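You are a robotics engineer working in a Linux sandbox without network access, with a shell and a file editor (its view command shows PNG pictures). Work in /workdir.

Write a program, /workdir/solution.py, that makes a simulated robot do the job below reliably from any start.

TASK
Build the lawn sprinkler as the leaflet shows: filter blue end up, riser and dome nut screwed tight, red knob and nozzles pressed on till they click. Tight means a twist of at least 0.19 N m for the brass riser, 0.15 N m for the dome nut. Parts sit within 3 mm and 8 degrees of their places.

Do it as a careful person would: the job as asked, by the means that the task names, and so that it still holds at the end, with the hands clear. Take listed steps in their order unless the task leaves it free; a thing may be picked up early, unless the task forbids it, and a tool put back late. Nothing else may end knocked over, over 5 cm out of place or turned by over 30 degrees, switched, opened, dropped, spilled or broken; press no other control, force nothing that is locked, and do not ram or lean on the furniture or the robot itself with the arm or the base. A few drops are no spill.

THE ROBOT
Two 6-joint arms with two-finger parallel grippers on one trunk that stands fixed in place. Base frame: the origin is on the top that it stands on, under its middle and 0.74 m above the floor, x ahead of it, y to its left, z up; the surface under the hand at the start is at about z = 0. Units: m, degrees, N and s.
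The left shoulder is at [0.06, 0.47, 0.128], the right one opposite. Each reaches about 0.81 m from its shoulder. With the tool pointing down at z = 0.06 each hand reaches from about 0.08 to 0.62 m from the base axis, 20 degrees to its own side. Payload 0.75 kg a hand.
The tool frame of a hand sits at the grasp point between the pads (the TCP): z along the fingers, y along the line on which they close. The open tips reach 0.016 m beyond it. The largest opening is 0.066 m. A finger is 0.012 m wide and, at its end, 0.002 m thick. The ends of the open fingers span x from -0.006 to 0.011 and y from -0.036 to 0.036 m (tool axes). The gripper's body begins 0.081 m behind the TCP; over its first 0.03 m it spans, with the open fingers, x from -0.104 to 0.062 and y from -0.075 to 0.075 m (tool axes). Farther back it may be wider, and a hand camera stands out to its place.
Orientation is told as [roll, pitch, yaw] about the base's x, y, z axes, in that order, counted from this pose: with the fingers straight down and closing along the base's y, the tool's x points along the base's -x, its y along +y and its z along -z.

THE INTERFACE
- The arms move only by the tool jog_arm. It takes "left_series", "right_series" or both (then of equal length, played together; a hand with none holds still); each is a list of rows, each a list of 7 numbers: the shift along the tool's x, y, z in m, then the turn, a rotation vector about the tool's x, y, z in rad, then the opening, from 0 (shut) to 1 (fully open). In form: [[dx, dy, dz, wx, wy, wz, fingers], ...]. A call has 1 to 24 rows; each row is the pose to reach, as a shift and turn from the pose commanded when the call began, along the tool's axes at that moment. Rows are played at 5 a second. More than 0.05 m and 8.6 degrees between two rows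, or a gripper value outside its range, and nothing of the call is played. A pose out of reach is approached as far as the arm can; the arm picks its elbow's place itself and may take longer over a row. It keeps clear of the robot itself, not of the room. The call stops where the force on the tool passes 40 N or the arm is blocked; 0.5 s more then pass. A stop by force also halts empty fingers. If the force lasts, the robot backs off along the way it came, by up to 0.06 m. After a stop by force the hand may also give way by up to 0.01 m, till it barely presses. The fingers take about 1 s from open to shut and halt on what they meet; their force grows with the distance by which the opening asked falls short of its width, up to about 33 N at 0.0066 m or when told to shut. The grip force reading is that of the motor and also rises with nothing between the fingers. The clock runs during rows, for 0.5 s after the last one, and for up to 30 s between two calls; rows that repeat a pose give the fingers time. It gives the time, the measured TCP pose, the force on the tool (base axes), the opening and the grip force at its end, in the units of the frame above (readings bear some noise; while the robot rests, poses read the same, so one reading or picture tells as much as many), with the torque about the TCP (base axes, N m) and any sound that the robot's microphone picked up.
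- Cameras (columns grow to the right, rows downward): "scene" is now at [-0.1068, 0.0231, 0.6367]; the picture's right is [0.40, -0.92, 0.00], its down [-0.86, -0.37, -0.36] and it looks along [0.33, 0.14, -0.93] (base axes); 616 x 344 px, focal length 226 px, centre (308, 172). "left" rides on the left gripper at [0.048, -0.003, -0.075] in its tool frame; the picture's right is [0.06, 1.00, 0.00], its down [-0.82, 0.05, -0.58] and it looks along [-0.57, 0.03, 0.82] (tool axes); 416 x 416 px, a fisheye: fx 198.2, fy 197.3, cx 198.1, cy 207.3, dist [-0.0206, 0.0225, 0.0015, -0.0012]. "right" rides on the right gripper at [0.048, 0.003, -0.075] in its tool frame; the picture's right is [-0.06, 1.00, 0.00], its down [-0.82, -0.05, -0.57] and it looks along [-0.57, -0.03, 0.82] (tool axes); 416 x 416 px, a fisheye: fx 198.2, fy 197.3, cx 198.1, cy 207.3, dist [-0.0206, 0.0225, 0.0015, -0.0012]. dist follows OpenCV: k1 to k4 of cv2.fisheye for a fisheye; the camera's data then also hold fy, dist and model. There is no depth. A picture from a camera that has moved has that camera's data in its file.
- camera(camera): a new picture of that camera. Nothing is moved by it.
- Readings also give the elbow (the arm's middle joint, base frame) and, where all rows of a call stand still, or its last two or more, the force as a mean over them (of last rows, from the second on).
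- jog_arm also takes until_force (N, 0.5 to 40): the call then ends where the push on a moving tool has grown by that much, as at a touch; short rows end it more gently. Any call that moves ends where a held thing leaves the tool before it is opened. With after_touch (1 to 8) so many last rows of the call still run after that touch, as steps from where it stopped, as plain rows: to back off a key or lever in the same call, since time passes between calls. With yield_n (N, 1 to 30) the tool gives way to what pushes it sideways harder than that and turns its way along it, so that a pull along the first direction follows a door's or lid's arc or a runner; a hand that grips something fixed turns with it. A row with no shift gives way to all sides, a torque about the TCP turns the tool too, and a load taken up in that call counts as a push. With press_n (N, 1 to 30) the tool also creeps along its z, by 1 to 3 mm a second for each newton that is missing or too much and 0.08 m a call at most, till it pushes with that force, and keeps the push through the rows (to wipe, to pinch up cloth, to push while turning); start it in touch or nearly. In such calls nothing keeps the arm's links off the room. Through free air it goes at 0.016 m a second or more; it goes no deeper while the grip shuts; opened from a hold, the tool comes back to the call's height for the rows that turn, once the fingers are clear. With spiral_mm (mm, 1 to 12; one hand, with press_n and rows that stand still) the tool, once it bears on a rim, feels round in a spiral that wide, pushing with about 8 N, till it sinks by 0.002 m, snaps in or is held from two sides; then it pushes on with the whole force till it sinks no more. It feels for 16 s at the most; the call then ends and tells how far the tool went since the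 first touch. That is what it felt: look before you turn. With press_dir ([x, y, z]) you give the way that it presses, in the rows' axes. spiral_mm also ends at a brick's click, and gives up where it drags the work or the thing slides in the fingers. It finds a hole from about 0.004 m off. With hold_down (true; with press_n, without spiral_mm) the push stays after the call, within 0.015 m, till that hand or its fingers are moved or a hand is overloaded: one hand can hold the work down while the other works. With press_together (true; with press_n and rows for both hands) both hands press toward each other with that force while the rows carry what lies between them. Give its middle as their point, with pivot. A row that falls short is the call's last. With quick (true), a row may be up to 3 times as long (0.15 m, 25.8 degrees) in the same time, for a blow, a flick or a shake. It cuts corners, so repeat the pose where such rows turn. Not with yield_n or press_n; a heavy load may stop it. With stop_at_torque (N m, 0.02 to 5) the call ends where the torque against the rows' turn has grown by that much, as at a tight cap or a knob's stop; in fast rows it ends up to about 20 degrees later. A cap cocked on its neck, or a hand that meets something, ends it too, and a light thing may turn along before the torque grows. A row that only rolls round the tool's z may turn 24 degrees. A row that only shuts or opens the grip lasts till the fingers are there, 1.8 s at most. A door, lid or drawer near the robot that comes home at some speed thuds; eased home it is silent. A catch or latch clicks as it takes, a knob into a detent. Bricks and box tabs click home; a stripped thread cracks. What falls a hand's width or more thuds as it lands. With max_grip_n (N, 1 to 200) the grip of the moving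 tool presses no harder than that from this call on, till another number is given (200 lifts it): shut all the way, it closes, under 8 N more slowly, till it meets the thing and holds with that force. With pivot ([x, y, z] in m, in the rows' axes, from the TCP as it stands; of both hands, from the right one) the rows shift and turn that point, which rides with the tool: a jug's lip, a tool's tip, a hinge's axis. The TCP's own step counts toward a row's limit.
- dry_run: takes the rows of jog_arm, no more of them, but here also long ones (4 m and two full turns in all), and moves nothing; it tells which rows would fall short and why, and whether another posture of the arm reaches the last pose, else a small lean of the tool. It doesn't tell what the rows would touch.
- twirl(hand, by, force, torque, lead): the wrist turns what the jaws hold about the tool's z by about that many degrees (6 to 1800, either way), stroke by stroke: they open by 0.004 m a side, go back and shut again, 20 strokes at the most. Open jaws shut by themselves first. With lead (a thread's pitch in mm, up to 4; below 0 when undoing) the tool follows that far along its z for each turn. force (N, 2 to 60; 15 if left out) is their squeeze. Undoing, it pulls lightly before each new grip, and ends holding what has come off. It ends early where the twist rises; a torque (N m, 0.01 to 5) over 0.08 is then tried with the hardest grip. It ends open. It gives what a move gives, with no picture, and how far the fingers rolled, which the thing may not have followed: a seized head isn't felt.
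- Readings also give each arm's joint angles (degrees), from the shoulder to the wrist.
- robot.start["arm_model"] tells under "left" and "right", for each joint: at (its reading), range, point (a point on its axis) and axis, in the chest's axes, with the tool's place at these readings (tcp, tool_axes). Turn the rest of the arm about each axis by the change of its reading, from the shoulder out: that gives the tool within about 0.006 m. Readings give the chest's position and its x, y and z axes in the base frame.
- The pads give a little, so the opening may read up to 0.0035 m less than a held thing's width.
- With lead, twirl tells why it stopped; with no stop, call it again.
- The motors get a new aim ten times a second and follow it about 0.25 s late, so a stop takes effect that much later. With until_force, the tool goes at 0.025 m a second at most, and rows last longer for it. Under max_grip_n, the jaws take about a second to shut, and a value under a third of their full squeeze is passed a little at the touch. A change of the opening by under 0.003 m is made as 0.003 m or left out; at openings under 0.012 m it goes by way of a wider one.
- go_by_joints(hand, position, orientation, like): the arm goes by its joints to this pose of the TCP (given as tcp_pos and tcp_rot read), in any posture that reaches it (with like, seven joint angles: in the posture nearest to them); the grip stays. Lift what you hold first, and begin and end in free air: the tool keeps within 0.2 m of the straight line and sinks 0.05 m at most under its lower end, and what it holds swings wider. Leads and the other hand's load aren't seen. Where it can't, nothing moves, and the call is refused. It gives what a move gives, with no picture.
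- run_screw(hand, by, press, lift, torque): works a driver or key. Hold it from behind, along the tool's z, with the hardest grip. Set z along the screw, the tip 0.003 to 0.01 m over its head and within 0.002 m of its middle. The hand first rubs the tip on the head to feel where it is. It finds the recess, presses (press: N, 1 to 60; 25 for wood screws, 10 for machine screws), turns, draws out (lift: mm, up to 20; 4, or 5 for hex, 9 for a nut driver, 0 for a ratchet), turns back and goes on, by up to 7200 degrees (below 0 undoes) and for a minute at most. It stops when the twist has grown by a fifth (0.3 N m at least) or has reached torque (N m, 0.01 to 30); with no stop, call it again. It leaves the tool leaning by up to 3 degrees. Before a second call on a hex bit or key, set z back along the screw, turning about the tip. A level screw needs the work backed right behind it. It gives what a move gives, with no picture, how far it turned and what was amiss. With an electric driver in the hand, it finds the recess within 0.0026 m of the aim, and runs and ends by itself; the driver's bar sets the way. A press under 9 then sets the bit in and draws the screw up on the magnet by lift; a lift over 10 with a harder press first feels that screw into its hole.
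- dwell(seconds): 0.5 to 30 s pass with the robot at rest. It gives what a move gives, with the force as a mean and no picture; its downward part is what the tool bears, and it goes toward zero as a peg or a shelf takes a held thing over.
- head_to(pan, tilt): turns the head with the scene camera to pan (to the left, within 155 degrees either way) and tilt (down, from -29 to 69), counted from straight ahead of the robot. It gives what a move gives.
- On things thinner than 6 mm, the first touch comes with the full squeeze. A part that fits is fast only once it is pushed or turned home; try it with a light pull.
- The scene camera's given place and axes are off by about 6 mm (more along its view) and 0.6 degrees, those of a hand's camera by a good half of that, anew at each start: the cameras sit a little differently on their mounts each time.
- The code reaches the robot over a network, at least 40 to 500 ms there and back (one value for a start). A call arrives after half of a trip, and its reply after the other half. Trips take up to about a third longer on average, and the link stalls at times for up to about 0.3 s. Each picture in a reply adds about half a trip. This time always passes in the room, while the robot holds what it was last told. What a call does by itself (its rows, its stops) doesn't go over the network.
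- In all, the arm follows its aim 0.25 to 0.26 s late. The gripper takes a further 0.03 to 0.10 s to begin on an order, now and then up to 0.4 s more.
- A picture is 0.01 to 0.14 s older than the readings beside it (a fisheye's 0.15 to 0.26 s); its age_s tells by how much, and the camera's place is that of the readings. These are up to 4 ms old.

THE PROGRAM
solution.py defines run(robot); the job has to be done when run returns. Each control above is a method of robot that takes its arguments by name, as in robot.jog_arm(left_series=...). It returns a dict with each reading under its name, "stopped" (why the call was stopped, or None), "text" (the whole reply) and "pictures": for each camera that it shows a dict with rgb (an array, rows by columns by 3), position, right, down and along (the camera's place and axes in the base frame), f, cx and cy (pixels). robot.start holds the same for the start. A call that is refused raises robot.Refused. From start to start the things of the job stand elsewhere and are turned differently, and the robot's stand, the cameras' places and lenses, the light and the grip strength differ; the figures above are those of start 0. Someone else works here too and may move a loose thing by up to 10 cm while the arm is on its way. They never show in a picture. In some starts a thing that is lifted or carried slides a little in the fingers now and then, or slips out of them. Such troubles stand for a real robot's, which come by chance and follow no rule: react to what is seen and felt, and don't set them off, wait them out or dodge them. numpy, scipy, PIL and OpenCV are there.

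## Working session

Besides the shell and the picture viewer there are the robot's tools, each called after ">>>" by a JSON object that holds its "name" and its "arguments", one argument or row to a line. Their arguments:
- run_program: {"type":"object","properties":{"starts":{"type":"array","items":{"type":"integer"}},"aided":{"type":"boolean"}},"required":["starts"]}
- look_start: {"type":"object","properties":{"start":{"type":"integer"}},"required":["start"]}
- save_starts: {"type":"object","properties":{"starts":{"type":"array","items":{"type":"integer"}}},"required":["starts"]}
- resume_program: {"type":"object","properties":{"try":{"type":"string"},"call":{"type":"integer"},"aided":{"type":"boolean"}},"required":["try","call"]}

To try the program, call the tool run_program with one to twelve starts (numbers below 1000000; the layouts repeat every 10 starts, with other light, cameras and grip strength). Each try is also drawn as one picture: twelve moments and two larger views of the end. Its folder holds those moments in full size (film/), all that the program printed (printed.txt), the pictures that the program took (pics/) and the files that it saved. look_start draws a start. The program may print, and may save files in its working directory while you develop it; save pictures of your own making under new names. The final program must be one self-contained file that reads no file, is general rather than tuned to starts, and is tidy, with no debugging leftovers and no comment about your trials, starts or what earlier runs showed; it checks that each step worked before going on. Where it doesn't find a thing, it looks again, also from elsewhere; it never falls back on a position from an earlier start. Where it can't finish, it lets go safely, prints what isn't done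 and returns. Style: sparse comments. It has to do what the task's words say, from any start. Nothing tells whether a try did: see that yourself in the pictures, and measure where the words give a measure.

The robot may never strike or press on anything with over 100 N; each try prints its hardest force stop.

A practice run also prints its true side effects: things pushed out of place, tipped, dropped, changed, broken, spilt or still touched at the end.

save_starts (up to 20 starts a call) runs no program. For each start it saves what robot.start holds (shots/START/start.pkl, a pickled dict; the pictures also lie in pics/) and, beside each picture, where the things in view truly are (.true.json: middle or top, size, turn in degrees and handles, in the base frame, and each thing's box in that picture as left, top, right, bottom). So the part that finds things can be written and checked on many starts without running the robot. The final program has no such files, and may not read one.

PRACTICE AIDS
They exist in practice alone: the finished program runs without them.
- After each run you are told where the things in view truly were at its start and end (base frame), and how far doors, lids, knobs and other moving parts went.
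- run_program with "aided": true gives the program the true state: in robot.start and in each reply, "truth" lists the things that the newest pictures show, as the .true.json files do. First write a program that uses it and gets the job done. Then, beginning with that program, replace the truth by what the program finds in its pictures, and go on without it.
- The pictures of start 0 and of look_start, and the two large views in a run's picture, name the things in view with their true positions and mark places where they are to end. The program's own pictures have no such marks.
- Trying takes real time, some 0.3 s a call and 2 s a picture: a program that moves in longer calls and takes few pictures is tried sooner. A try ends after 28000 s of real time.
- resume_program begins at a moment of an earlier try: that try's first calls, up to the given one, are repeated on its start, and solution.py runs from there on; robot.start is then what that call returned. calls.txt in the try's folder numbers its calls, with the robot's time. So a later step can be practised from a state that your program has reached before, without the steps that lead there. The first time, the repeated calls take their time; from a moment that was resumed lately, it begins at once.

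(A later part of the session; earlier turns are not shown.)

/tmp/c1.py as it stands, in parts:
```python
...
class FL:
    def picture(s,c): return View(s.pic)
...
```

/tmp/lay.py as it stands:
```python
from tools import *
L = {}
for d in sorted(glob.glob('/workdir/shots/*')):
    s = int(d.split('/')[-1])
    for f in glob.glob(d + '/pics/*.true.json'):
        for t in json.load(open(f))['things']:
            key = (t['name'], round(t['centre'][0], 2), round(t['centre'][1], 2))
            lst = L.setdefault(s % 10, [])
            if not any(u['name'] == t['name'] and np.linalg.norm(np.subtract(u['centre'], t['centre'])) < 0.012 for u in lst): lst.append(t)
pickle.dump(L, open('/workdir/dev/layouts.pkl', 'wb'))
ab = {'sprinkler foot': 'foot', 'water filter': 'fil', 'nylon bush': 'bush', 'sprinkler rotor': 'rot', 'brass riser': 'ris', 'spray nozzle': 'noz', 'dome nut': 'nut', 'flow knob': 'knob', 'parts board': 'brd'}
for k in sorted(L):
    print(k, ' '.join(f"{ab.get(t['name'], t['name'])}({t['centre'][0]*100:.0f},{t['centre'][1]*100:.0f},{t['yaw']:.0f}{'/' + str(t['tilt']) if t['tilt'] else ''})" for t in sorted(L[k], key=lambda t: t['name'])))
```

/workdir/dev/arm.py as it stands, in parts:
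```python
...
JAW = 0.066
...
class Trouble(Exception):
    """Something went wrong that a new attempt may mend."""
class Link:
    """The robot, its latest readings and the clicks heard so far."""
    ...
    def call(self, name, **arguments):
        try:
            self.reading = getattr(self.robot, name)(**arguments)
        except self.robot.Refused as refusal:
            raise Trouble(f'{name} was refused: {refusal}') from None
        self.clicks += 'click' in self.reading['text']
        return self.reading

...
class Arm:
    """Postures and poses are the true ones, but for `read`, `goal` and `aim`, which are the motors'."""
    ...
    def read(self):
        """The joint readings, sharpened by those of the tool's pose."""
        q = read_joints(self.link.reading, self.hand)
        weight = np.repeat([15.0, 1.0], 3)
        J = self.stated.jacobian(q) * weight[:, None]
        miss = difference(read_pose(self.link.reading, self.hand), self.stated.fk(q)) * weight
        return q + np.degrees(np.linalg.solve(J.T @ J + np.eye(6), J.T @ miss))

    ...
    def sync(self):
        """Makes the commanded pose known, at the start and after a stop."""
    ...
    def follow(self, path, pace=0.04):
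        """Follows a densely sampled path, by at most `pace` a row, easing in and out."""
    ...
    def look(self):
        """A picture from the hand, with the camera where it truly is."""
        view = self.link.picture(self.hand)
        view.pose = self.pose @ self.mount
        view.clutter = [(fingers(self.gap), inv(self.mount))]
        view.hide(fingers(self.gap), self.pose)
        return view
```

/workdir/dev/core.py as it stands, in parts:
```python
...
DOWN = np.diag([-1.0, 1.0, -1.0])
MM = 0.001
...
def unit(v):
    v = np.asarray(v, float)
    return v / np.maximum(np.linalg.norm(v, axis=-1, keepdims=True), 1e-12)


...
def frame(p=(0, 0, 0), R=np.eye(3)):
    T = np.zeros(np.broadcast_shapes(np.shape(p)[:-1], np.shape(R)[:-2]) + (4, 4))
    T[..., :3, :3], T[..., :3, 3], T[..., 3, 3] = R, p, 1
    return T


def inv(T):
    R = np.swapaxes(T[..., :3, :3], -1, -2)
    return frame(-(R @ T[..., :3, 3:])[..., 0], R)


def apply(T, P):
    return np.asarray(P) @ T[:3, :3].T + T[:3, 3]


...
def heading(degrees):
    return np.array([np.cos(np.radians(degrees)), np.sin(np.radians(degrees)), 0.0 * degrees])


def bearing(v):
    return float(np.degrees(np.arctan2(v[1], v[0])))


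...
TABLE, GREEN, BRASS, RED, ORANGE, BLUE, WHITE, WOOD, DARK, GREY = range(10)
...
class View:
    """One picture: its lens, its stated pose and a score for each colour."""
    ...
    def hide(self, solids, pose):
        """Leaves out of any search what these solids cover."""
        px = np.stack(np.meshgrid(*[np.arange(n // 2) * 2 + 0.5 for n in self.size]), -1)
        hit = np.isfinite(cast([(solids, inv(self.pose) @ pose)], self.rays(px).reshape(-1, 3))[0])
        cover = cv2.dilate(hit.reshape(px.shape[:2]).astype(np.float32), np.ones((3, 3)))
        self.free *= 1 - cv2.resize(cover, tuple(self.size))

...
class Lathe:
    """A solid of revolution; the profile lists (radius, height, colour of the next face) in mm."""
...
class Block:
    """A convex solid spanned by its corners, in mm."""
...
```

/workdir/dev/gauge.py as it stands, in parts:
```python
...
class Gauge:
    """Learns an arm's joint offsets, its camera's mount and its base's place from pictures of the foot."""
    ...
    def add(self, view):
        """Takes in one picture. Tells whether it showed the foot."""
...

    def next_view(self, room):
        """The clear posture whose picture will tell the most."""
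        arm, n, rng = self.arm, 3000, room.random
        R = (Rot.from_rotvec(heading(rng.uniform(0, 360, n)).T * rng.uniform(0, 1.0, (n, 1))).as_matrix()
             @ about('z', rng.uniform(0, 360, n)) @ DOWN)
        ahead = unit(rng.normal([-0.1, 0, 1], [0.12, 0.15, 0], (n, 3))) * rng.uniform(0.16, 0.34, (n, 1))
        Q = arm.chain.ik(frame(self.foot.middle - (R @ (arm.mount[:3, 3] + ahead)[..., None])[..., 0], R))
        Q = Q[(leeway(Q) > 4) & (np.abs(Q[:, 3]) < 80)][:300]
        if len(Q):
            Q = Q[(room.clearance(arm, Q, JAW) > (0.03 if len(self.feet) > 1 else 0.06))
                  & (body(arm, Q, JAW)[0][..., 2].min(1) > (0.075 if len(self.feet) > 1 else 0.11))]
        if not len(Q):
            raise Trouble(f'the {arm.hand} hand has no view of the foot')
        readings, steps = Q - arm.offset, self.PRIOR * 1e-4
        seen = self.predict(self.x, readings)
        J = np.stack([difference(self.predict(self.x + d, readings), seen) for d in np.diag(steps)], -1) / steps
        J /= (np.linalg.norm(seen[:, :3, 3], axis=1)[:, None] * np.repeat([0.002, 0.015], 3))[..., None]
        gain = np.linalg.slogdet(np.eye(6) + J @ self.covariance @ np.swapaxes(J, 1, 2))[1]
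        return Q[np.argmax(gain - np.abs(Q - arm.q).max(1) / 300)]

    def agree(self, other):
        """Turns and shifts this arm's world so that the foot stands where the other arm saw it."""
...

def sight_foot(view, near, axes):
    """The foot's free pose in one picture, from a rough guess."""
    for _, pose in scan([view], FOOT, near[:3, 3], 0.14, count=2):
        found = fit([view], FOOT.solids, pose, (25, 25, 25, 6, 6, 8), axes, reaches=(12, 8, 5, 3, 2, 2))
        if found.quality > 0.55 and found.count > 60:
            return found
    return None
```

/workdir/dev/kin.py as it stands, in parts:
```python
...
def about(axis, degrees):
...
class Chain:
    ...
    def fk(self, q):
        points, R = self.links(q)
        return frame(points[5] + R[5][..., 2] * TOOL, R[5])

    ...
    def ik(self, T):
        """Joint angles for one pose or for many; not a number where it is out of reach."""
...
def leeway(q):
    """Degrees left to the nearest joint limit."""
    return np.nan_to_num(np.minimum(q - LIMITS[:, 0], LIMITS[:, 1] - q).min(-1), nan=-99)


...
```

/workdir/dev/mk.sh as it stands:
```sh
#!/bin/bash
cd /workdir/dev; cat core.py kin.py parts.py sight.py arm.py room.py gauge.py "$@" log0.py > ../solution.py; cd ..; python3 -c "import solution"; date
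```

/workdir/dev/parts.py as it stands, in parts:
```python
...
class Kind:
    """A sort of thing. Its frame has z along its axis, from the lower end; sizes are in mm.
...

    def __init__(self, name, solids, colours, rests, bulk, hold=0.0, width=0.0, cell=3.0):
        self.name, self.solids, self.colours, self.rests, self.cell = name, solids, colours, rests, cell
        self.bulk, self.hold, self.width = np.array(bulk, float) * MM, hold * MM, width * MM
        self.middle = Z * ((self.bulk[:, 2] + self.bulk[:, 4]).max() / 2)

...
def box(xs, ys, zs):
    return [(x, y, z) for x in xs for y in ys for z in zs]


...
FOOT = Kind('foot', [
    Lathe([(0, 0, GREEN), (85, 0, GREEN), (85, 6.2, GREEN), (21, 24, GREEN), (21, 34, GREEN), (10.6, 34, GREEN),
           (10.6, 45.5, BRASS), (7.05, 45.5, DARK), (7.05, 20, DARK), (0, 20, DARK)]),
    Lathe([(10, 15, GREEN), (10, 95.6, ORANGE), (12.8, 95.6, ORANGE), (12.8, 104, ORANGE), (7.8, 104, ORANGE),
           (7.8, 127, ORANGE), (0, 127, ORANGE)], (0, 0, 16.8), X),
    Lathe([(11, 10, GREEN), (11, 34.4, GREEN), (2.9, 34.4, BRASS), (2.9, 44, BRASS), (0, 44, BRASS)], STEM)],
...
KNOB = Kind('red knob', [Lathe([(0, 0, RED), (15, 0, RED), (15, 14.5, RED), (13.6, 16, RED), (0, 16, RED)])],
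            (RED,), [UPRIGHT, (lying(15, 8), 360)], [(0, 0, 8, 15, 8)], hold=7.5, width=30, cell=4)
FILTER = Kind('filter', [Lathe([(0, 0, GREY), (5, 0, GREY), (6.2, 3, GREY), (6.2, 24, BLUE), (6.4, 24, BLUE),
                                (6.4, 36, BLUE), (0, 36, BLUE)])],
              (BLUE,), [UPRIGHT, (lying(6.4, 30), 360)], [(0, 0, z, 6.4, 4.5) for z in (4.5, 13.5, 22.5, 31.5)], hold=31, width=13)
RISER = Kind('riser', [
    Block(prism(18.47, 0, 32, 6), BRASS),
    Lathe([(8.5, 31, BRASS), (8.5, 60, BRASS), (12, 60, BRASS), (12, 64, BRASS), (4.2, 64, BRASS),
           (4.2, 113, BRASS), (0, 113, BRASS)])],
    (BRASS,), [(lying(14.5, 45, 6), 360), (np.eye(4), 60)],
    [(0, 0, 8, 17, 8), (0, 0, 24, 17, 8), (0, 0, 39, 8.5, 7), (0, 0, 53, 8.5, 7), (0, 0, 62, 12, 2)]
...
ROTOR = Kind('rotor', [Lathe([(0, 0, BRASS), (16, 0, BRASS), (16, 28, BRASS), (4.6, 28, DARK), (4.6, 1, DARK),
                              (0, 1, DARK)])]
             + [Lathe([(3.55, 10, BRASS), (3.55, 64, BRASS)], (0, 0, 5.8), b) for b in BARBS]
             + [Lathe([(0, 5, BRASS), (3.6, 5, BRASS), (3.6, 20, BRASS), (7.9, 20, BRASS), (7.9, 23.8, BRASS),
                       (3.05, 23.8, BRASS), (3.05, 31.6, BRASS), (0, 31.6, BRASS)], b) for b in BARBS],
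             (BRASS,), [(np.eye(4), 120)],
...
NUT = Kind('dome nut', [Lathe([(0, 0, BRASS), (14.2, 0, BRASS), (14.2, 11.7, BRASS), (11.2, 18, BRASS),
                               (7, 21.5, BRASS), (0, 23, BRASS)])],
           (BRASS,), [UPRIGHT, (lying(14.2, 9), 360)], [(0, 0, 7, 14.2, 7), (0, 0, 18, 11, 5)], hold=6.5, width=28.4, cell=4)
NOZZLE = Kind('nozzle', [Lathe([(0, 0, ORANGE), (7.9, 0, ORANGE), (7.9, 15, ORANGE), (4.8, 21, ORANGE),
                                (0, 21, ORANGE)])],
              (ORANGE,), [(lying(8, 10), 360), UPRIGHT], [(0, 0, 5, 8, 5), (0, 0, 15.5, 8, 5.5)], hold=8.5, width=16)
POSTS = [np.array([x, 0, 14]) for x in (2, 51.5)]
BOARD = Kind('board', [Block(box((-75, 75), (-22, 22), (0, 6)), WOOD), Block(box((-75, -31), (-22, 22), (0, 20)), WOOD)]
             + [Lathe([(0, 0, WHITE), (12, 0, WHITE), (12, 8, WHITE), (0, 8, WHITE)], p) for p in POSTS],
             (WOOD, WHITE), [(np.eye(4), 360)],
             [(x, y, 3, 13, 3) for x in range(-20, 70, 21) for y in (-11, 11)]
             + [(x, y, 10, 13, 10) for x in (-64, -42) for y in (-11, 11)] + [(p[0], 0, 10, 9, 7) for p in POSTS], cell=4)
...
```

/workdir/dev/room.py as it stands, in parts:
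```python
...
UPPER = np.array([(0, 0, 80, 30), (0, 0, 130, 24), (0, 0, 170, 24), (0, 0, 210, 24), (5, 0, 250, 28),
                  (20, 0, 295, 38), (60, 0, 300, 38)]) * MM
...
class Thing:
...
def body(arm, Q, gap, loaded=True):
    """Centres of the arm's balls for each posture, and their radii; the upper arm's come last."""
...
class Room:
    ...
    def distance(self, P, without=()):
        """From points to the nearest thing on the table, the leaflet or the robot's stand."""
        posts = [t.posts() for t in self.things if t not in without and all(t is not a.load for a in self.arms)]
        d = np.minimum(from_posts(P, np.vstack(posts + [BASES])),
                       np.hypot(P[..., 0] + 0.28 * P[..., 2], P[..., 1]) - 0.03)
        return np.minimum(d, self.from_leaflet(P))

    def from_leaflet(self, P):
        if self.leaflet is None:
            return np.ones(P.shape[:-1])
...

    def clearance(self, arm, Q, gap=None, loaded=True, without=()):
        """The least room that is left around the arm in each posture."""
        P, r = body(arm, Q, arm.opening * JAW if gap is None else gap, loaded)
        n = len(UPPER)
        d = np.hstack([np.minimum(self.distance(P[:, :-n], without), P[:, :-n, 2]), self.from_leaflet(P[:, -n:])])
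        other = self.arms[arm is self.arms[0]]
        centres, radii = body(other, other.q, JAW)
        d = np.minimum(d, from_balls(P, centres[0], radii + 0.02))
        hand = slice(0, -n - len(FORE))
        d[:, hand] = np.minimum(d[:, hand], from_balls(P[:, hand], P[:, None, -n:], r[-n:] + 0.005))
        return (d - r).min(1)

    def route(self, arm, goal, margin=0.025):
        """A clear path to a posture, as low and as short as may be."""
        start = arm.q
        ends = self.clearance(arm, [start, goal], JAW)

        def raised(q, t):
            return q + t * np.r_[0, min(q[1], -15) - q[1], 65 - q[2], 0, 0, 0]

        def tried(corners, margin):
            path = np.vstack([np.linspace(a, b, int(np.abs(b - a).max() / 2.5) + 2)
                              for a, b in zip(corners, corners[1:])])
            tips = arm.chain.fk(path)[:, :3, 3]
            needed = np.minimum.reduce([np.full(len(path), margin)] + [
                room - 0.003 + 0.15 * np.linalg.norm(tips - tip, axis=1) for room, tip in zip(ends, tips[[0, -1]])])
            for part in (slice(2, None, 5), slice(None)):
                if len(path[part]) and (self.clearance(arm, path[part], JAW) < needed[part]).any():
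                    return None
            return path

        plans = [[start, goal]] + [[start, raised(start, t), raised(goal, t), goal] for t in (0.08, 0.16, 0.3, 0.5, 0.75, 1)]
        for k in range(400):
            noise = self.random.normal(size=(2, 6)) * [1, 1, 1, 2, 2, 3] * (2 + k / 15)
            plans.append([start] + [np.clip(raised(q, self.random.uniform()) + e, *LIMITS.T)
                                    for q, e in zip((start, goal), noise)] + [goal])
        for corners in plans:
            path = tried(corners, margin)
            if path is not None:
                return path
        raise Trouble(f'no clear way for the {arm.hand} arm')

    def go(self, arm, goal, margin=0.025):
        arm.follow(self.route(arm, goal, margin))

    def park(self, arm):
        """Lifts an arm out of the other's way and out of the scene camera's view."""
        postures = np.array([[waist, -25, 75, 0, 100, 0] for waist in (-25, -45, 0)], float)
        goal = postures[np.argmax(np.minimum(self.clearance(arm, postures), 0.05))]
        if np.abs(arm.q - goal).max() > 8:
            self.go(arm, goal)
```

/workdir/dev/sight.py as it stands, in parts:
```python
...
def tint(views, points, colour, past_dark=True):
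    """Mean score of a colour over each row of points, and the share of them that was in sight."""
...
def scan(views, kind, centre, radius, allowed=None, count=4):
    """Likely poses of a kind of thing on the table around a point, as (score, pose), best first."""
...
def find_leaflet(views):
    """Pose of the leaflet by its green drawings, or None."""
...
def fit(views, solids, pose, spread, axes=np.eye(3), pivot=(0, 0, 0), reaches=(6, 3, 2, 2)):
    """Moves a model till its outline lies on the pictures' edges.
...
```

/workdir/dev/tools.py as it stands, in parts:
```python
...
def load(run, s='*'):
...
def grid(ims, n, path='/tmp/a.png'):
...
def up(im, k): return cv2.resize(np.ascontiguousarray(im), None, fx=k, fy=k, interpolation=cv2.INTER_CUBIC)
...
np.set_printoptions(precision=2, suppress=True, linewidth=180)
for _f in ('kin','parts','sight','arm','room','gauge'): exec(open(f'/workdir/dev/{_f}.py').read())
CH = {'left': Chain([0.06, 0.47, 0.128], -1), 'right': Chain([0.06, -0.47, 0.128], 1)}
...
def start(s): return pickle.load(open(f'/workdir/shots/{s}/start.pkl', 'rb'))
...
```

```bash
cd /workdir/dev; echo $PYTHONPATH; PYTHONPATH=$PYTHONPATH:. python3 /tmp/lay.py
```

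```text
0 ris(3,-11,-17/96) nut(35,8,-105) knob(22,-26,-132) bush(35,-16,108) bush(34,-12,108) brd(34,-12,108) noz(28,20,-6/90) noz(20,52,153/90) noz(20,21,16/90) foot(16,7,-90) rot(31,34,-76) fil(9,-24,-89)
1 ris(55,4,-88/96) nut(42,-4,-31) knob(39,-13,-137) leaflet(23,30,58) bush(17,-8,35) bush(21,-5,35) brd(21,-5,35) noz(48,18,161/90) noz(48,-1,53/90) noz(60,22,158/90) foot(35,12,134) rot(52,34,32) fil(44,-10,47)
2 ris(38,-12,-168/96) nut(52,-40,-43) knob(46,-28,24) leaflet(18,-26,144) bush(63,-18,96) bush(62,-13,96) brd(62,-13,96) noz(49,6,-156/90) noz(39,16,-126/90) noz(14,12,35/90) foot(30,2,43) rot(11,24,-124) fil(68,-21,-162)
3 ris(37,-14,-65/96) nut(53,-28,86) knob(41,-24,100) leaflet(26,-37,131) bush(56,-18,109) bush(55,-14,109) brd(55,-13,109) noz(29,30,-30/90) noz(8,23,-43/90) noz(31,11,-23/90) foot(49,8,46) rot(10,11,140) fil(46,-30,-145)
4 ris(28,-1,-57/96) nut(18,-2,37) knob(19,11,-102) bush(22,-20,35) bush(26,-17,35) brd(26,-17,35) noz(43,-11,7/90) noz(66,29,-145/90) noz(66,21,27/90) foot(42,10,34) rot(50,34,36) fil(28,14,-26/90)
5 ris(52,-26,-54/96) nut(60,-14,161) knob(40,-22,-31) leaflet(18,-30,150) bush(50,-14,127) bush(53,-18,127) brd(50,-14,127) noz(16,34,23/90) noz(8,1,-69/90) noz(10,34,23/90) foot(32,2,-44) rot(13,17,-128) fil(30,-13,-99)
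6 ris(14,33,-4/96) nut(19,42,-55) knob(44,35,166) leaflet(52,7,-151) bush(40,47,-112) bush(38,42,-112) brd(38,42,-112) noz(4,16,-126/90) noz(-2,21,99/90) noz(9,-2,-139/90) foot(19,14,-138) rot(3,-17,146) fil(29,24,124)
7 ris(8,-10,77/96) nut(25,-47,35) knob(30,-38,164) bush(22,-38,84) bush(22,-34,84) brd(22,-33,84) noz(22,14,-140/90) noz(13,7,66/90) noz(20,30,24/90) foot(30,-10,24) rot(7,19,74) fil(16,-35,169)
8 ris(29,-37,-149/96) nut(19,-33,75) knob(-1,-30,178) bush(11,-17,92) bush(11,-12,92) brd(11,-12,92) noz(22,28,121/90) noz(6,12,-175/90) noz(32,27,87/90) foot(29,11,-103) rot(1,27,147) fil(4,-14,-26)
9 ris(15,-26,157/96) nut(47,1,-120) knob(20,7,150) leaflet(14,25,38) bush(15,-13,73) bush(16,-8,73) brd(16,-8,73) noz(61,20,141/90) noz(32,21,143/90) noz(66,8,43/90) foot(39,11,42) rot(48,42,-113) fil(52,-2,-118)
```

```bash
cd /workdir; head -8 runs/012_start10/calls.txt | cut -c1-200; tail -2 runs/012_start10/calls.txt | cut -c1-200; cd dev; PYTHONPATH=$PYTHONPATH:. python3 - <<'E'
from tools import *
L = load(12)
print(sum(1 for n, _, _ in L if n not in ('note', 'start')))
for n, kw, r in L:
    if n == 'jog_arm': print(r['text'][:900]); print([k for k in r]); break
print([ (i, kw['tag']) for i, (n, kw, r) in enumerate(L) if n == 'note'])
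E
```

```text
1 1.9 s head_to
2 2.0 s camera
3 4.5 s head_to
4 4.6 s camera
5 7.8 s go_by_joints
6 8.6 s go_by_joints
7 10.6 s jog_arm
8 13.8 s jog_arm
116 202.7 s jog_arm
117 207.9 s jog_arm
117
time_s: 10.6
left_tcp_pos: [0.27, 0.2303, 0.4029]
left_tcp_rot: [-13.1, -11.1, 1.2]
left_wrist_force: [-0.7, 0.2, -1.6]
left_mean force: [-0.47, -0.17, -1.85]
left_moment: [-0.05, 0.02, 0.0]
left_finger_gap: 0.066
left_grasp_force: 0.2
left_joint angles: [48.7, -10.0, 0.0, 67.8, 0.2, 105.2, 48.7]
left_elbow: [0.0638, 0.4649, 0.4341]
right_tcp_pos: [0.3455, -0.0603, 0.212]
right_tcp_rot: [-1.0, 0.9, 0.5]
right_wrist_force: [1.5, 2.1, 0.3]
right_mean force: [1.33, 2.72, 0.95]
right_moment: [-0.06, -0.01, 0.01]
right_finger_gap: 0.066
right_grasp_force: 0.1
right_joint angles: [55.1, 32.3, 0.0, 45.8, 0.2, 103.3, 54.5]
right_elbow: [0.181, -0.2969, 0.3498]
left joints allow a turn about the tool's z of: [220.0, -120.0]
chest position: [-0.0, -0.0001, 0.1279]
chest axes: [[1.0, 0.0, 0.0], [0.0, 1.0, 0.0], [0.0, 0.0, 1.0]]
head pan, tilt: [59.9, 68.0]
['stopped', 'text', 'time_s', 'left_tcp_pos', 'left_tcp_rot', 'left_wrist_force', 'left_mean force', 'left_moment', 'left_finger_gap', 'left_grasp_force', 'left_joint angles', 'left_elbow', 'right_tcp_pos', 'right_tcp_rot', 'right_wrist_force', 'right_mean force', 'right_moment', 'right_finger_gap', 'right_grasp_force', 'right_joint angles', 'right_elbow', "left joints allow a turn about the tool's z of", 'chest position', 'chest axes', 'head pan, tilt', 'truth', 'pictures']
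[(12, 'scene'), (15, 'scene'), (18, 'scene'), (21, 'scene'), (24, 'high'), (27, 'high'), (31, 'low'), (34, 'low'), (37, 'low'), (40, 'low'), (44, 'low'), (47, 'low'), (50, 'low'), (53, 'low'), (55, 'cal'), (83, 'high'), (86, 'high'), (90, 'low'), (93, 'low'), (97, 'low'), (100, 'low'), (103, 'low'), (106, 'low'), (109, 'low'), (112, 'low'), (114, 'cal')]
```

```bash
cd /workdir/dev; python3 - <<'E'
import re
s = open('gauge.py').read()
a = s.index("    def next_view(self, room):"); b = s.index("        readings, steps = Q - arm.offset")
s = s[:a] + '''    def next_view(self, room):
        """The clear posture whose picture will tell the most."""
        arm = self.arm
        Q = room.viewpoints(arm, self.foot.middle, (0.17, 0.34), 1.0, 0.125 if len(self.feet) < 2 else 0.075, -0.2)
        if not len(Q):
            raise Trouble(f'the {arm.hand} hand has no view of the foot')
''' + s[b:]
a = s.index("def sight_foot")
s = s[:a] + '''def sight_foot(view, near, axes):
    """The foot's free pose in one picture, from a rough guess."""
    for _, pose in scan([view], FOOT, near[:3, 3], 0.16, count=2):
        for guess in (frame(pose[:3, 3], near[:3, :3]), pose):
            found = fit([view], FOOT.solids, guess, (25, 25, 25, 6, 6, 8), axes, reaches=(12, 8, 5, 3, 2, 2))
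            if found.quality > 0.55 and shows_foot(view, found.pose):
                return found
    return None


def shows_foot(view, pose):
    rim = np.array([0.07 * heading(a) + 0.01 * Z for a in range(15, 360, 30)])
    spout = np.array([(x, 0, 17) for x in range(99, 125, 5)]) * MM
    green, orange = tint([view], apply(pose, rim), GREEN, False), tint([view], apply(pose, spout), ORANGE, False)
    return min(green + orange) > 0.6
'''
open('gauge.py', 'w').write(s)

s = open('room.py').read()
s = s.replace('''        P, r = body(arm, Q, arm.opening * JAW if gap is None else gap, loaded)
        n = len(UPPER)
        d = np.hstack([np.minimum(self.distance(P[:, :-n], without), P[:, :-n, 2]), self.from_leaflet(P[:, -n:])])''',
'''        P, r = body(arm, Q, max(arm.opening * JAW, arm.gap) if gap is None else gap, loaded)
        n = len(UPPER)
        d = np.hstack([np.minimum(self.distance(P[:, :-n], without), P[:, :-n, 2] + 0.003), self.from_leaflet(P[:, -n:])])''')
s = s.replace("self.clearance(arm, [start, goal], JAW)", "self.clearance(arm, [start, goal])").replace("self.clearance(arm, path[part], JAW)", "self.clearance(arm, path[part])")
s = s.replace('''    def go(self, arm, goal, margin=0.025):
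        arm.follow(self.route(arm, goal, margin))
''', '''    def go(self, arm, goal, margin=0.025):
        arm.follow(self.route(arm, goal, margin))

    def viewpoints(self, arm, point, span, lean, floor, offset=-0.15):
        """Clear postures in which the hand's camera sees a point, with the hand at least `floor` up."""
        n, rng = 3000, self.random
        R = (Rot.from_rotvec(heading(rng.uniform(0, 360, n)).T * rng.uniform(0, lean, (n, 1))).as_matrix()
             @ about('z', rng.uniform(0, 360, n)) @ DOWN)
        ahead = unit(rng.normal([offset, 0, 1], [0.06, 0.08, 0], (n, 3))) * rng.uniform(*span, (n, 1))
        Q = arm.chain.ik(frame(point - (R @ (arm.mount[:3, 3] + ahead)[..., None])[..., 0], R))
        Q = Q[(leeway(Q) > 4) & (np.abs(Q[:, 3]) < 80)][:250]
        if not len(Q):
            return Q
        return Q[(self.clearance(arm, Q, JAW) > 0.4 * floor) & (body(arm, Q, JAW)[0][..., 2].min(1) > floor)]

    def hand_over(self, arm):
        """Gets the other arm out of this one's way."""
        self.park(self.arms[arm is self.arms[0]])
''')
open('room.py', 'w').write(s)

s = open('parts.py').read()
s = s.replace('''BOARD = Kind('board', [Block(box((-75, 75), (-22, 22), (0, 6)), WOOD), Block(box((-75, -31), (-22, 22), (0, 20)), WOOD)]
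             + [Lathe([(0, 0, WHITE), (12, 0, WHITE), (12, 8, WHITE), (0, 8, WHITE)], p) for p in POSTS],
             (WOOD, WHITE),''', '''BOARD = Kind('board', [Block(box((-75, 75), (-22, 22), (0, 6)), WOOD), Block(box((-75, -31), (-22, 22), (0, 20)), WOOD)]
             + [Lathe([(0, 0, WHITE), (12, 0, WHITE), (12, 8, WHITE), (0, 8, WHITE)], p) for p in POSTS],
             (WOOD, WHITE),''')
open('parts.py', 'w').write(s)
E
cat > scout.py <<'E'


# ---------------------------------------------------------------- knowing where things are

TABLE_MIDDLE = np.array([0.25, 0, 0])


class Scout:
    def __init__(self, link, room):
        self.link, self.room = link, room

    def panorama(self, pans=(0, -80, 80, 155)):
        views = []
        for pan in pans:
            self.link.call('head_to', pan=pan, tilt=66)
            views.append(self.link.picture('scene'))
        return views

    def overview(self, arm):
        """Pictures of the table from high up."""
        views = []
        for waist, wrist, roll in ((-20, 95, 0), (25, 80, 0), (70, 80, 0), (70, 100, 100)):
            self.room.go(arm, np.array([waist, -5, 75, 0, wrist, roll], float))
            views.append(arm.look())
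        return views

    def peer(self, point, span=(0.17, 0.22), arm=None):
        """A close picture of a point, by the free hand that sees it best."""
        arms = [arm] if arm else sorted(self.room.arms, key=lambda a: np.linalg.norm(a.chain.shoulder - point))
        for lean, far in ((0.6, 1), (1.2, 1.5)):
            for arm in arms:
                self.room.hand_over(arm)
                Q = self.room.viewpoints(arm, point, (span[0], span[1] * far), lean, 0.07)
                if len(Q):
                    eyes = (arm.chain.fk(Q) @ arm.mount)[:, :3, 3]
                    sight = point + np.linspace(0.3, 1, 8)[:, None, None] * (eyes - point)
                    merit = (unit(eyes - point)[:, 2] - np.abs(Q - arm.q).max(1) / 600
                             + 20 * np.minimum(self.room.distance(sight).min(0), 0.02))
                    arm.opening = 1.0
                    self.room.go(arm, Q[merit.argmax()])
                    return arm.look()
        raise Trouble('no view of the place')

    def singling_out(self, thing, view):
        """The picture with the other things marked: they may hide this one or look like it."""
        view = copy(view)
        view.free, view.clutter = view.free.copy(), list(view.clutter)
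        for other in self.room.things:
            if other is not thing:
                view.clutter.append((other.kind.solids, inv(view.pose) @ other.pose))
                if other.kind is FOOT or other.kind.colours[0] == thing.kind.colours[0]:
                    view.hide(other.kind.solids, other.pose)
        return view

    def spot(self, thing, view, centre, radius):
        """Notes where a thing is, if a close picture shows it near a point."""
        kind, view, best = thing.kind, self.singling_out(thing, view), 0
        for score, pose in scan([view], kind, centre, radius, count=2)[:3]:
            found = fit([view], kind.solids, pose, (5, 5, 0.01, 0.01, 0.01, 15), pivot=kind.middle)
            self.link.robot.note(tag='spot', kind=kind.name, score=score, quality=found.quality, count=found.count, pose=found.pose)
            if score > kind.faint and found.quality > 0.5 and found.count > 12 and score * found.quality > best:
                best, thing.pose = score * found.quality, found.pose
        return best > 0

    def leads(self, thing, views):
        views = [self.singling_out(thing, view) for view in views]
        found = [f for view in views for f in scan([view], thing.kind, TABLE_MIDDLE, 0.68, self.reachable)]
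        return [apply(pose, thing.kind.middle) for _, pose in sorted(found, key=lambda f: -f[0])]

    def reachable(self, points):
        reach = np.min([np.linalg.norm((points - arm.chain.shoulder)[:, :2], axis=1) for arm in self.room.arms], 0)
        return (reach > 0.11) & (reach < 0.74) & (points[:, 0] > -0.2)

    def search(self, thing, leads, tries):
        """Looks closely at one lead after another."""
        seen = []
        for point in leads:
            if len(seen) < tries and all(np.linalg.norm(point - p) > 0.06 for p in seen):
                seen.append(point)
                try:
                    view = self.peer(point)
                except Trouble:
                    continue
                if self.spot(thing, view, point, 0.04) or self.spot(thing, view, point, 0.14):
                    return True
        return False
E
cat > e10.py <<'E'
def main(robot):
    link = Link(robot)
    arms = [Arm(link, h) for h in ('left', 'right')]
    room = Room(arms)
    scout = Scout(link, room)
    views = [View(robot.start['pictures']['scene'])] + scout.panorama((-60, 60))
    c = sorted([f for v in views for f in scan([v], FOOT, np.array([0.3, 0]), 0.45, count=2)], key=lambda f: -f[0])
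    foot = Thing(FOOT, c[0][1]); room.things.append(foot)
    for v in views: v.hide(FOOT.solids, foot.pose)
    L = find_leaflet(views)
    print('foot', c[0][0], foot.pose[:2, 3], 'leaflet', L and (L[0], L[1][:2, 3]))
    if L and L[0] > 0.25: room.leaflet = L[1]
    for a in arms: a.sync()
    for a in arms:
        room.go(a, np.array([a.q[0], -10, 68, 0, 105, a.q[5]]))
        room.park(a)
    robot.note(tag='pano')
    views = scout.panorama()
    for v in views: v.hide(FOOT.solids, foot.pose)
    L2 = find_leaflet(views); print('leaflet2', L2 and (L2[0], L2[1][:2, 3]))
    first = None
    order = sorted(arms, key=lambda a: np.linalg.norm(a.chain.shoulder - foot.middle))
    high = []
    for a in arms:
        robot.note(tag='high', hand=a.hand)
        high += scout.overview(a); room.park(a)
    for v in high: v.hide(FOOT.solids, foot.pose)
    Ls = [l for l in [L, L2] + [find_leaflet([v]) for v in high] if l]
    print('leaflets', [(round(l[0], 2), l[1][:2, 3].round(2), round(bearing(l[1][:3, 0]))) for l in Ls])
    L = max(Ls, key=lambda l: l[0])
    if L[0] > 0.25: room.leaflet = L[1]
    for a in order:
        g = Gauge(a, foot); oks = ''
        for k in range(10):
            q = g.next_view(room)
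            a.opening = (1, 0.6)[k % 2]
            room.go(a, q)
            robot.note(tag='low', hand=a.hand, read=a.read)
            oks += '-+'[g.add(a.look())]
        print(a.hand, oks, g.x[:6], g.x[6:9] / MM, round(g.misfit, 2), g.x[12:15] / MM, foot.pose[:2, 3] / MM, round(bearing(foot.pose[:3, 0]), 1))
        if first is None: first = foot.pose
        else: g.agree(first)
        robot.note(tag='cal', hand=a.hand, offset=a.offset, mount=a.mount, shoulder=a.chain.shoulder, foot=foot.pose)
        a.opening = 1
        views += scout.overview(a)
        room.park(a)
    for kind in (ROTOR, RISER, KNOB, NUT, NOZZLE, NOZZLE, NOZZLE, FILTER, BOARD):
        t = Thing(kind, None); t0 = time.time()
        leads = scout.leads(t, views); t1 = time.time() - t0; n = len(robot.log)
        if scout.search(t, leads, 4):
            room.things.append(t)
            print(kind.name, (t.middle / MM).round(), 'up' * t.upright, round(t1), sum(l[0] == 'camera' for l in robot.log[n:]), end='; ')
        else: print(kind.name, 'MISSING', end='; ')
    snapshot(robot, room, 'surveyed')
E
sed -i 's/def __init__(self, name, solids, colours, rests, bulk, hold=0.0, width=0.0, cell=3.0):/def __init__(self, name, solids, colours, rests, bulk, hold=0.0, width=0.0, cell=3.0, faint=0.3):/; s/        self.middle = Z \* ((self.bulk/        self.faint = faint\n        self.middle = Z * ((self.bulk/' parts.py
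cat > log0.py <<'E'
import pickle, time
class Log:
    def __init__(s, robot):
        s._r = robot; s.start = robot.start; s.Refused = robot.Refused; s.log = [('start', {}, robot.start)]; s.calls = 0
    def __getattr__(s, n):
        f = getattr(s._r, n)
        def g(**kw):
            s.calls += 1
            r = f(**kw); s.log.append((n, kw, r)); return r
        return g
    def note(s, **kw): s.log.append(('note', kw, {}))
    def save(s): pickle.dump(s.log, open('log.pkl', 'wb'))
def snapshot(robot, room, name, **more):
    robot.note(tag='state', name=name, call=robot.calls, leaflet=room.leaflet, more=more,
               arms=[dict(shoulder=a.chain.shoulder, offset=a.offset, mount=a.mount, aim=a.aim, slack=a.slack, opening=a.opening) for a in room.arms],
               things=[dict(vars(t), kind=t.kind.name) for t in room.things])
def run(robot):
    np.set_printoptions(precision=2, suppress=True, linewidth=180)
    robot = Log(robot)
    try: main(robot)
    finally: robot.save()
E
sed -i 's/gauge.py "\$@"/gauge.py scout.py "$@"/' mk.sh; sed -i "s/'room','gauge')/'room','gauge','scout')/" tools.py; ./mk.sh e10.py
```

```text
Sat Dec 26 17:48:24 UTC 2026
```

>>> {"name": "run_program", "arguments": {
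  "starts": [10,11,14,13],
  "aided": true
}}

```text
start 10: the program crashed; ended at 210 s after 101 calls; force stops 0; side effects: none; picture: runs/017_start10/film.png
truly, at the start (base frame, m): sprinkler foot middle [0.157, 0.073, 0.023], turned -90.0 degrees; water filter middle [0.09, -0.241, 0.018], turned -89.0 degrees; nylon bush middle [0.354, -0.164, 0.018], turned 108.0 degrees; nylon bush middle [0.339, -0.117, 0.018], turned 108.0 degrees; sprinkler rotor middle [0.313, 0.336, 0.016], turned -76.0 degrees; brass riser middle [0.03, -0.11, 0.013], turned -17.0 degrees; spray nozzle middle [0.278, 0.195, 0.008], turned -6.0 degrees; spray nozzle middle [0.196, 0.524, 0.008], turned 153.0 degrees; spray nozzle middle [0.201, 0.211, 0.008], turned 16.0 degrees; dome nut middle [0.346, 0.085, 0.012], turned -105.0 degrees; flow knob middle [0.216, -0.259, 0.008], turned -132.0 degrees; parts board middle [0.338, -0.115, 0.01], turned 108.0 degrees
truly, at the end (base frame, m): sprinkler foot middle [0.157, 0.073, 0.023], turned -90.0 degrees; nylon bush middle [0.354, -0.164, 0.018], turned 108.0 degrees; nylon bush middle [0.339, -0.117, 0.018], turned 108.0 degrees; sprinkler rotor middle [0.313, 0.336, 0.016], turned -76.0 degrees; spray nozzle middle [0.278, 0.195, 0.008], turned -6.0 degrees; spray nozzle middle [0.196, 0.524, 0.008], turned 153.0 degrees; spray nozzle middle [0.201, 0.211, 0.008], turned 16.0 degrees; dome nut middle [0.346, 0.085, 0.012], turned -105.0 degrees; parts board middle [0.338, -0.115, 0.01], turned 108.0 degrees
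foot 0.9021005107402464 [0.16 0.1 ] leaflet (np.float64(0.5111726831434614), array([-0.17, -0.07]))
leaflet2 (np.float64(0.38945118403595236), array([-0.17, -0.07]))
leaflets [(np.float64(0.51), array([-0.17, -0.07]), 4), (np.float64(0.39), array([-0.17, -0.07]), 4), (np.float64(0.23), array([1.36, 0.14]), -131), (np.float64(0.34), array([-0.16, -0.1 ]), 6), (np.float64(0.18), array([ 1.37, -0.07]), -148), (np.float64(0.15), array([0.25, 1.55]), -129), (np.float64(0.15), array([ 0.12, -0.05]), 32)]
left -+---+---- [-0.    0.21  0.26  0.78 -1.31 -4.23] [ 0.01 -0.06 -0.95] 3.94 [ 0.    0.01 -0.56] [159.17  93.83] -91.4
right ++-++++++- [ 0.01  0.31  0.07 -3.22 -0.9   0.3 ] [ 3.24  4.1  -3.33] 39.8 [-0.02  0.01  0.28] [169.7   90.18] -91.8
Traceback (most recent call last):
  File "solution.py", line 1286, in run
    try: main(robot)
         ~~~~^^^^^^^
  File "solution.py", line 1264, in main
    print(kind.name, (t.middle / MM).round(), 'up' * t.upright, round(t1), sum(l[0] == 'camera' for l in robot.log[n:]), end='; ')
                                              ~~~~~^~~~~~~~~~~
TypeError: can't multiply sequence by non-int of type 'numpy.bool'

start 11: the program crashed; ended at 220 s after 100 calls; force stops 0; side effects: none; picture: runs/017_start11/film.png
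truly, at the start (base frame, m): sprinkler foot middle [0.347, 0.125, 0.023], turned 134.0 degrees; water filter middle [0.439, -0.097, 0.018], turned 47.0 degrees; nylon bush middle [0.17, -0.082, 0.018], turned 35.0 degrees; nylon bush middle [0.211, -0.054, 0.018], turned 35.0 degrees; sprinkler rotor middle [0.52, 0.339, 0.016], turned 32.0 degrees; brass riser middle [0.547, 0.035, 0.013], turned -88.0 degrees; spray nozzle middle [0.483, 0.183, 0.008], turned 161.0 degrees; spray nozzle middle [0.479, -0.01, 0.008], turned 53.0 degrees; spray nozzle middle [0.596, 0.22, 0.008], turned 158.0 degrees; dome nut middle [0.419, -0.041, 0.012], turned -31.0 degrees; flow knob middle [0.387, -0.13, 0.008], turned -137.0 degrees; leaflet middle [0.227, 0.3, 0.133], turned 58.0 degrees; parts board middle [0.213, -0.052, 0.01], turned 35.0 degrees
truly, at the end (base frame, m): sprinkler rotor middle [0.52, 0.339, 0.016], turned 32.0 degrees; brass riser middle [0.547, 0.035, 0.013], turned -88.0 degrees; spray nozzle middle [0.483, 0.183, 0.008], turned 161.0 degrees; spray nozzle middle [0.596, 0.22, 0.008], turned 158.0 degrees; leaflet middle [0.227, 0.3, 0.133], turned 58.0 degrees
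foot 0.8777929690897197 [0.36 0.1 ] leaflet None
leaflet2 None
leaflets [(np.float64(0.14), array([0.67, 0.85]), -1), (np.float64(0.19), array([0.98, 0.8 ]), -67), (np.float64(0.11), array([0.45, 0.1 ]), -156), (np.float64(0.2), array([0.99, 0.77]), -61), (np.float64(0.46), array([0.22, 0.3 ]), -28), (np.float64(0.26), array([0.27, 0.05]), 150)]
left +++-+--+++ [ 0.01 -0.12 -0.18  0.79  0.28  1.8 ] [-2.68  0.65 -2.72] 1.14 [-0.   -0.01 -1.44] [360.89 107.04] 133.7
right -+++------ [-0.01  0.22  0.21  1.36  0.07  1.84] [-2.41  1.35  1.12] 0.68 [ 0.01 -0.01  0.43] [355.88 112.04] 134.3
Traceback (most recent call last):
  File "solution.py", line 1286, in run
    try: main(robot)
         ~~~~^^^^^^^
  File "solution.py", line 1264, in main
    print(kind.name, (t.middle / MM).round(), 'up' * t.upright, round(t1), sum(l[0] == 'camera' for l in robot.log[n:]), end='; ')
                                              ~~~~~^~~~~~~~~~~
TypeError: can't multiply sequence by non-int of type 'numpy.bool'

start 14: the program crashed; ended at 233 s after 104 calls; force stops 0; side effects: none; picture: runs/017_start14/film.png
truly, at the start (base frame, m): sprinkler foot middle [0.418, 0.098, 0.023], turned 34.0 degrees; water filter middle [0.279, 0.137, 0.007], turned -26.0 degrees; nylon bush middle [0.22, -0.199, 0.018], turned 35.0 degrees; nylon bush middle [0.261, -0.17, 0.018], turned 35.0 degrees; sprinkler rotor middle [0.5, 0.338, 0.016], turned 36.0 degrees; brass riser middle [0.278, -0.008, 0.013], turned -57.0 degrees; spray nozzle middle [0.43, -0.111, 0.008], turned 7.0 degrees; spray nozzle middle [0.658, 0.294, 0.008], turned -145.0 degrees; spray nozzle middle [0.662, 0.212, 0.008], turned 27.0 degrees; dome nut middle [0.176, -0.021, 0.012], turned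 37.0 degrees; flow knob middle [0.191, 0.107, 0.008], turned -102.0 degrees; parts board middle [0.263, -0.169, 0.01], turned 35.0 degrees
truly, at the end (base frame, m): sprinkler foot middle [0.418, 0.098, 0.023], turned 34.0 degrees; sprinkler rotor middle [0.5, 0.338, 0.016], turned 36.0 degrees; spray nozzle middle [0.658, 0.294, 0.008], turned -145.0 degrees
foot 0.840532998882319 [0.41 0.09] leaflet (np.float64(0.1540095836812072), array([0.92, 0.85]))
leaflet2 (np.float64(0.13211450380948073), array([ 0.6 , -0.12]))
leaflets [(np.float64(0.15), array([0.92, 0.85]), 170), (np.float64(0.13), array([ 0.6 , -0.12]), 55), (np.float64(0.12), array([0.98, 0.89]), 116), (np.float64(0.21), array([0.92, 0.77]), -56), (np.float64(0.19), array([1.37, 1.11]), -153), (np.float64(0.2), array([ 1.24, -1.12]), 88), (np.float64(0.12), array([ 0.68, -0.38]), 80), (np.float64(0.17), array([0.87, 0.59]), -48)]
left +++++----+ [-0.01  0.2  -0.07 -0.07  0.77 -0.83] [-2.16  1.65  1.39] 0.8 [ 0.02 -0.   -0.21] [398.47  86.93] 34.1
right +++--+--+- [-0.    0.16  0.09  0.77 -0.65 -0.76] [1.13 1.3  4.2 ] 0.67 [-0.   -0.    0.56] [399.78  87.94] 34.8
Traceback (most recent call last):
  File "solution.py", line 1286, in run
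    try: main(robot)
         ~~~~^^^^^^^
  File "solution.py", line 1264, in main
    print(kind.name, (t.middle / MM).round(), 'up' * t.upright, round(t1), sum(l[0] == 'camera' for l in robot.log[n:]), end='; ')
                                              ~~~~~^~~~~~~~~~~
TypeError: can't multiply sequence by non-int of type 'numpy.bool'

start 13: the program crashed; ended at 233 s after 102 calls; force stops 0; side effects: none; picture: runs/017_start13/film.png
truly, at the start (base frame, m): sprinkler foot middle [0.492, 0.08, 0.023], turned 46.0 degrees; water filter middle [0.457, -0.297, 0.018], turned -145.0 degrees; nylon bush middle [0.564, -0.182, 0.018], turned 109.0 degrees; nylon bush middle [0.548, -0.135, 0.018], turned 109.0 degrees; sprinkler rotor middle [0.097, 0.114, 0.016], turned 140.0 degrees; brass riser middle [0.374, -0.136, 0.013], turned -65.0 degrees; spray nozzle middle [0.291, 0.295, 0.008], turned -30.0 degrees; spray nozzle middle [0.075, 0.234, 0.008], turned -43.0 degrees; spray nozzle middle [0.313, 0.107, 0.008], turned -23.0 degrees; dome nut middle [0.526, -0.283, 0.012], turned 86.0 degrees; flow knob middle [0.406, -0.237, 0.008], turned 100.0 degrees; parts board middle [0.547, -0.133, 0.01], turned 109.0 degrees; leaflet middle [0.26, -0.37, 0.133], turned 131.0 degrees
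truly, at the end (base frame, m): sprinkler foot middle [0.492, 0.08, 0.023], turned 46.0 degrees; water filter middle [0.457, -0.297, 0.018], turned -145.0 degrees; nylon bush middle [0.564, -0.182, 0.018], turned 109.0 degrees; nylon bush middle [0.548, -0.135, 0.018], turned 109.0 degrees; sprinkler rotor middle [0.097, 0.114, 0.016], turned 140.0 degrees; spray nozzle middle [0.291, 0.295, 0.008], turned -30.0 degrees; spray nozzle middle [0.075, 0.234, 0.008], turned -43.0 degrees; spray nozzle middle [0.313, 0.107, 0.008], turned -23.0 degrees; dome nut middle [0.526, -0.283, 0.012], turned 86.0 degrees; flow knob middle [0.406, -0.237, 0.008], turned 100.0 degrees; leaflet middle [0.26, -0.37, 0.133], turned 131.0 degrees
foot 0.8399975481808839 [0.48 0.06] leaflet (np.float64(0.2397933191783844), array([-0.44,  0.82]))
leaflet2 (np.float64(0.21596293040640452), array([ 0.26, -0.37]))
leaflets [(np.float64(0.24), array([-0.44,  0.82]), -170), (np.float64(0.22), array([ 0.26, -0.37]), 41), (np.float64(0.5), array([ 0.26, -0.4 ]), 40), (np.float64(0.13), array([ 0.31, -0.21]), -141), (np.float64(0.12), array([ 0.45, -0.45]), -145), (np.float64(0.11), array([ 1.33, -0.16]), -78), (np.float64(0.17), array([ 0.28, -0.37]), 42)]
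left +++---+++- [-0.    0.12  0.03 -0.35  1.22  1.83] [-2.47  0.27 -2.23] 0.64 [ 0.01 -0.    0.28] [474.22  66.1 ] 45.6
right ---------- [0. 0. 0. 0. 0. 0.] [1.77 5.56 4.82] 0.5 [0. 0. 0.] [474.22  66.1 ] 45.6
Traceback (most recent call last):
  File "solution.py", line 1286, in run
    try: main(robot)
         ~~~~^^^^^^^
  File "solution.py", line 1264, in main
    print(kind.name, (t.middle / MM).round(), 'up' * t.upright, round(t1), sum(l[0] == 'camera' for l in robot.log[n:]), end='; ')
                                              ~~~~~^~~~~~~~~~~
TypeError: can't multiply sequence by non-int of type 'numpy.bool'
```

```bash
cd /workdir/dev; export PYTHONPATH=$PYTHONPATH:.; python3 - <<'E'
from tools import *
ims = []
for s, hand in ((10, 'left'), (13, 'right')):
    L = load(17, s)
    for i, (n, kw, r) in enumerate(L):
        if n == 'note' and kw['tag'] == 'low' and kw['hand'] == hand:
            ims.append(cv2.resize(L[i + 1][2]['pictures'][hand]['rgb'][::-1, ::-1], (260, 260), interpolation=cv2.INTER_AREA))
grid(ims, 5)
E
```

```text
(no output)
```

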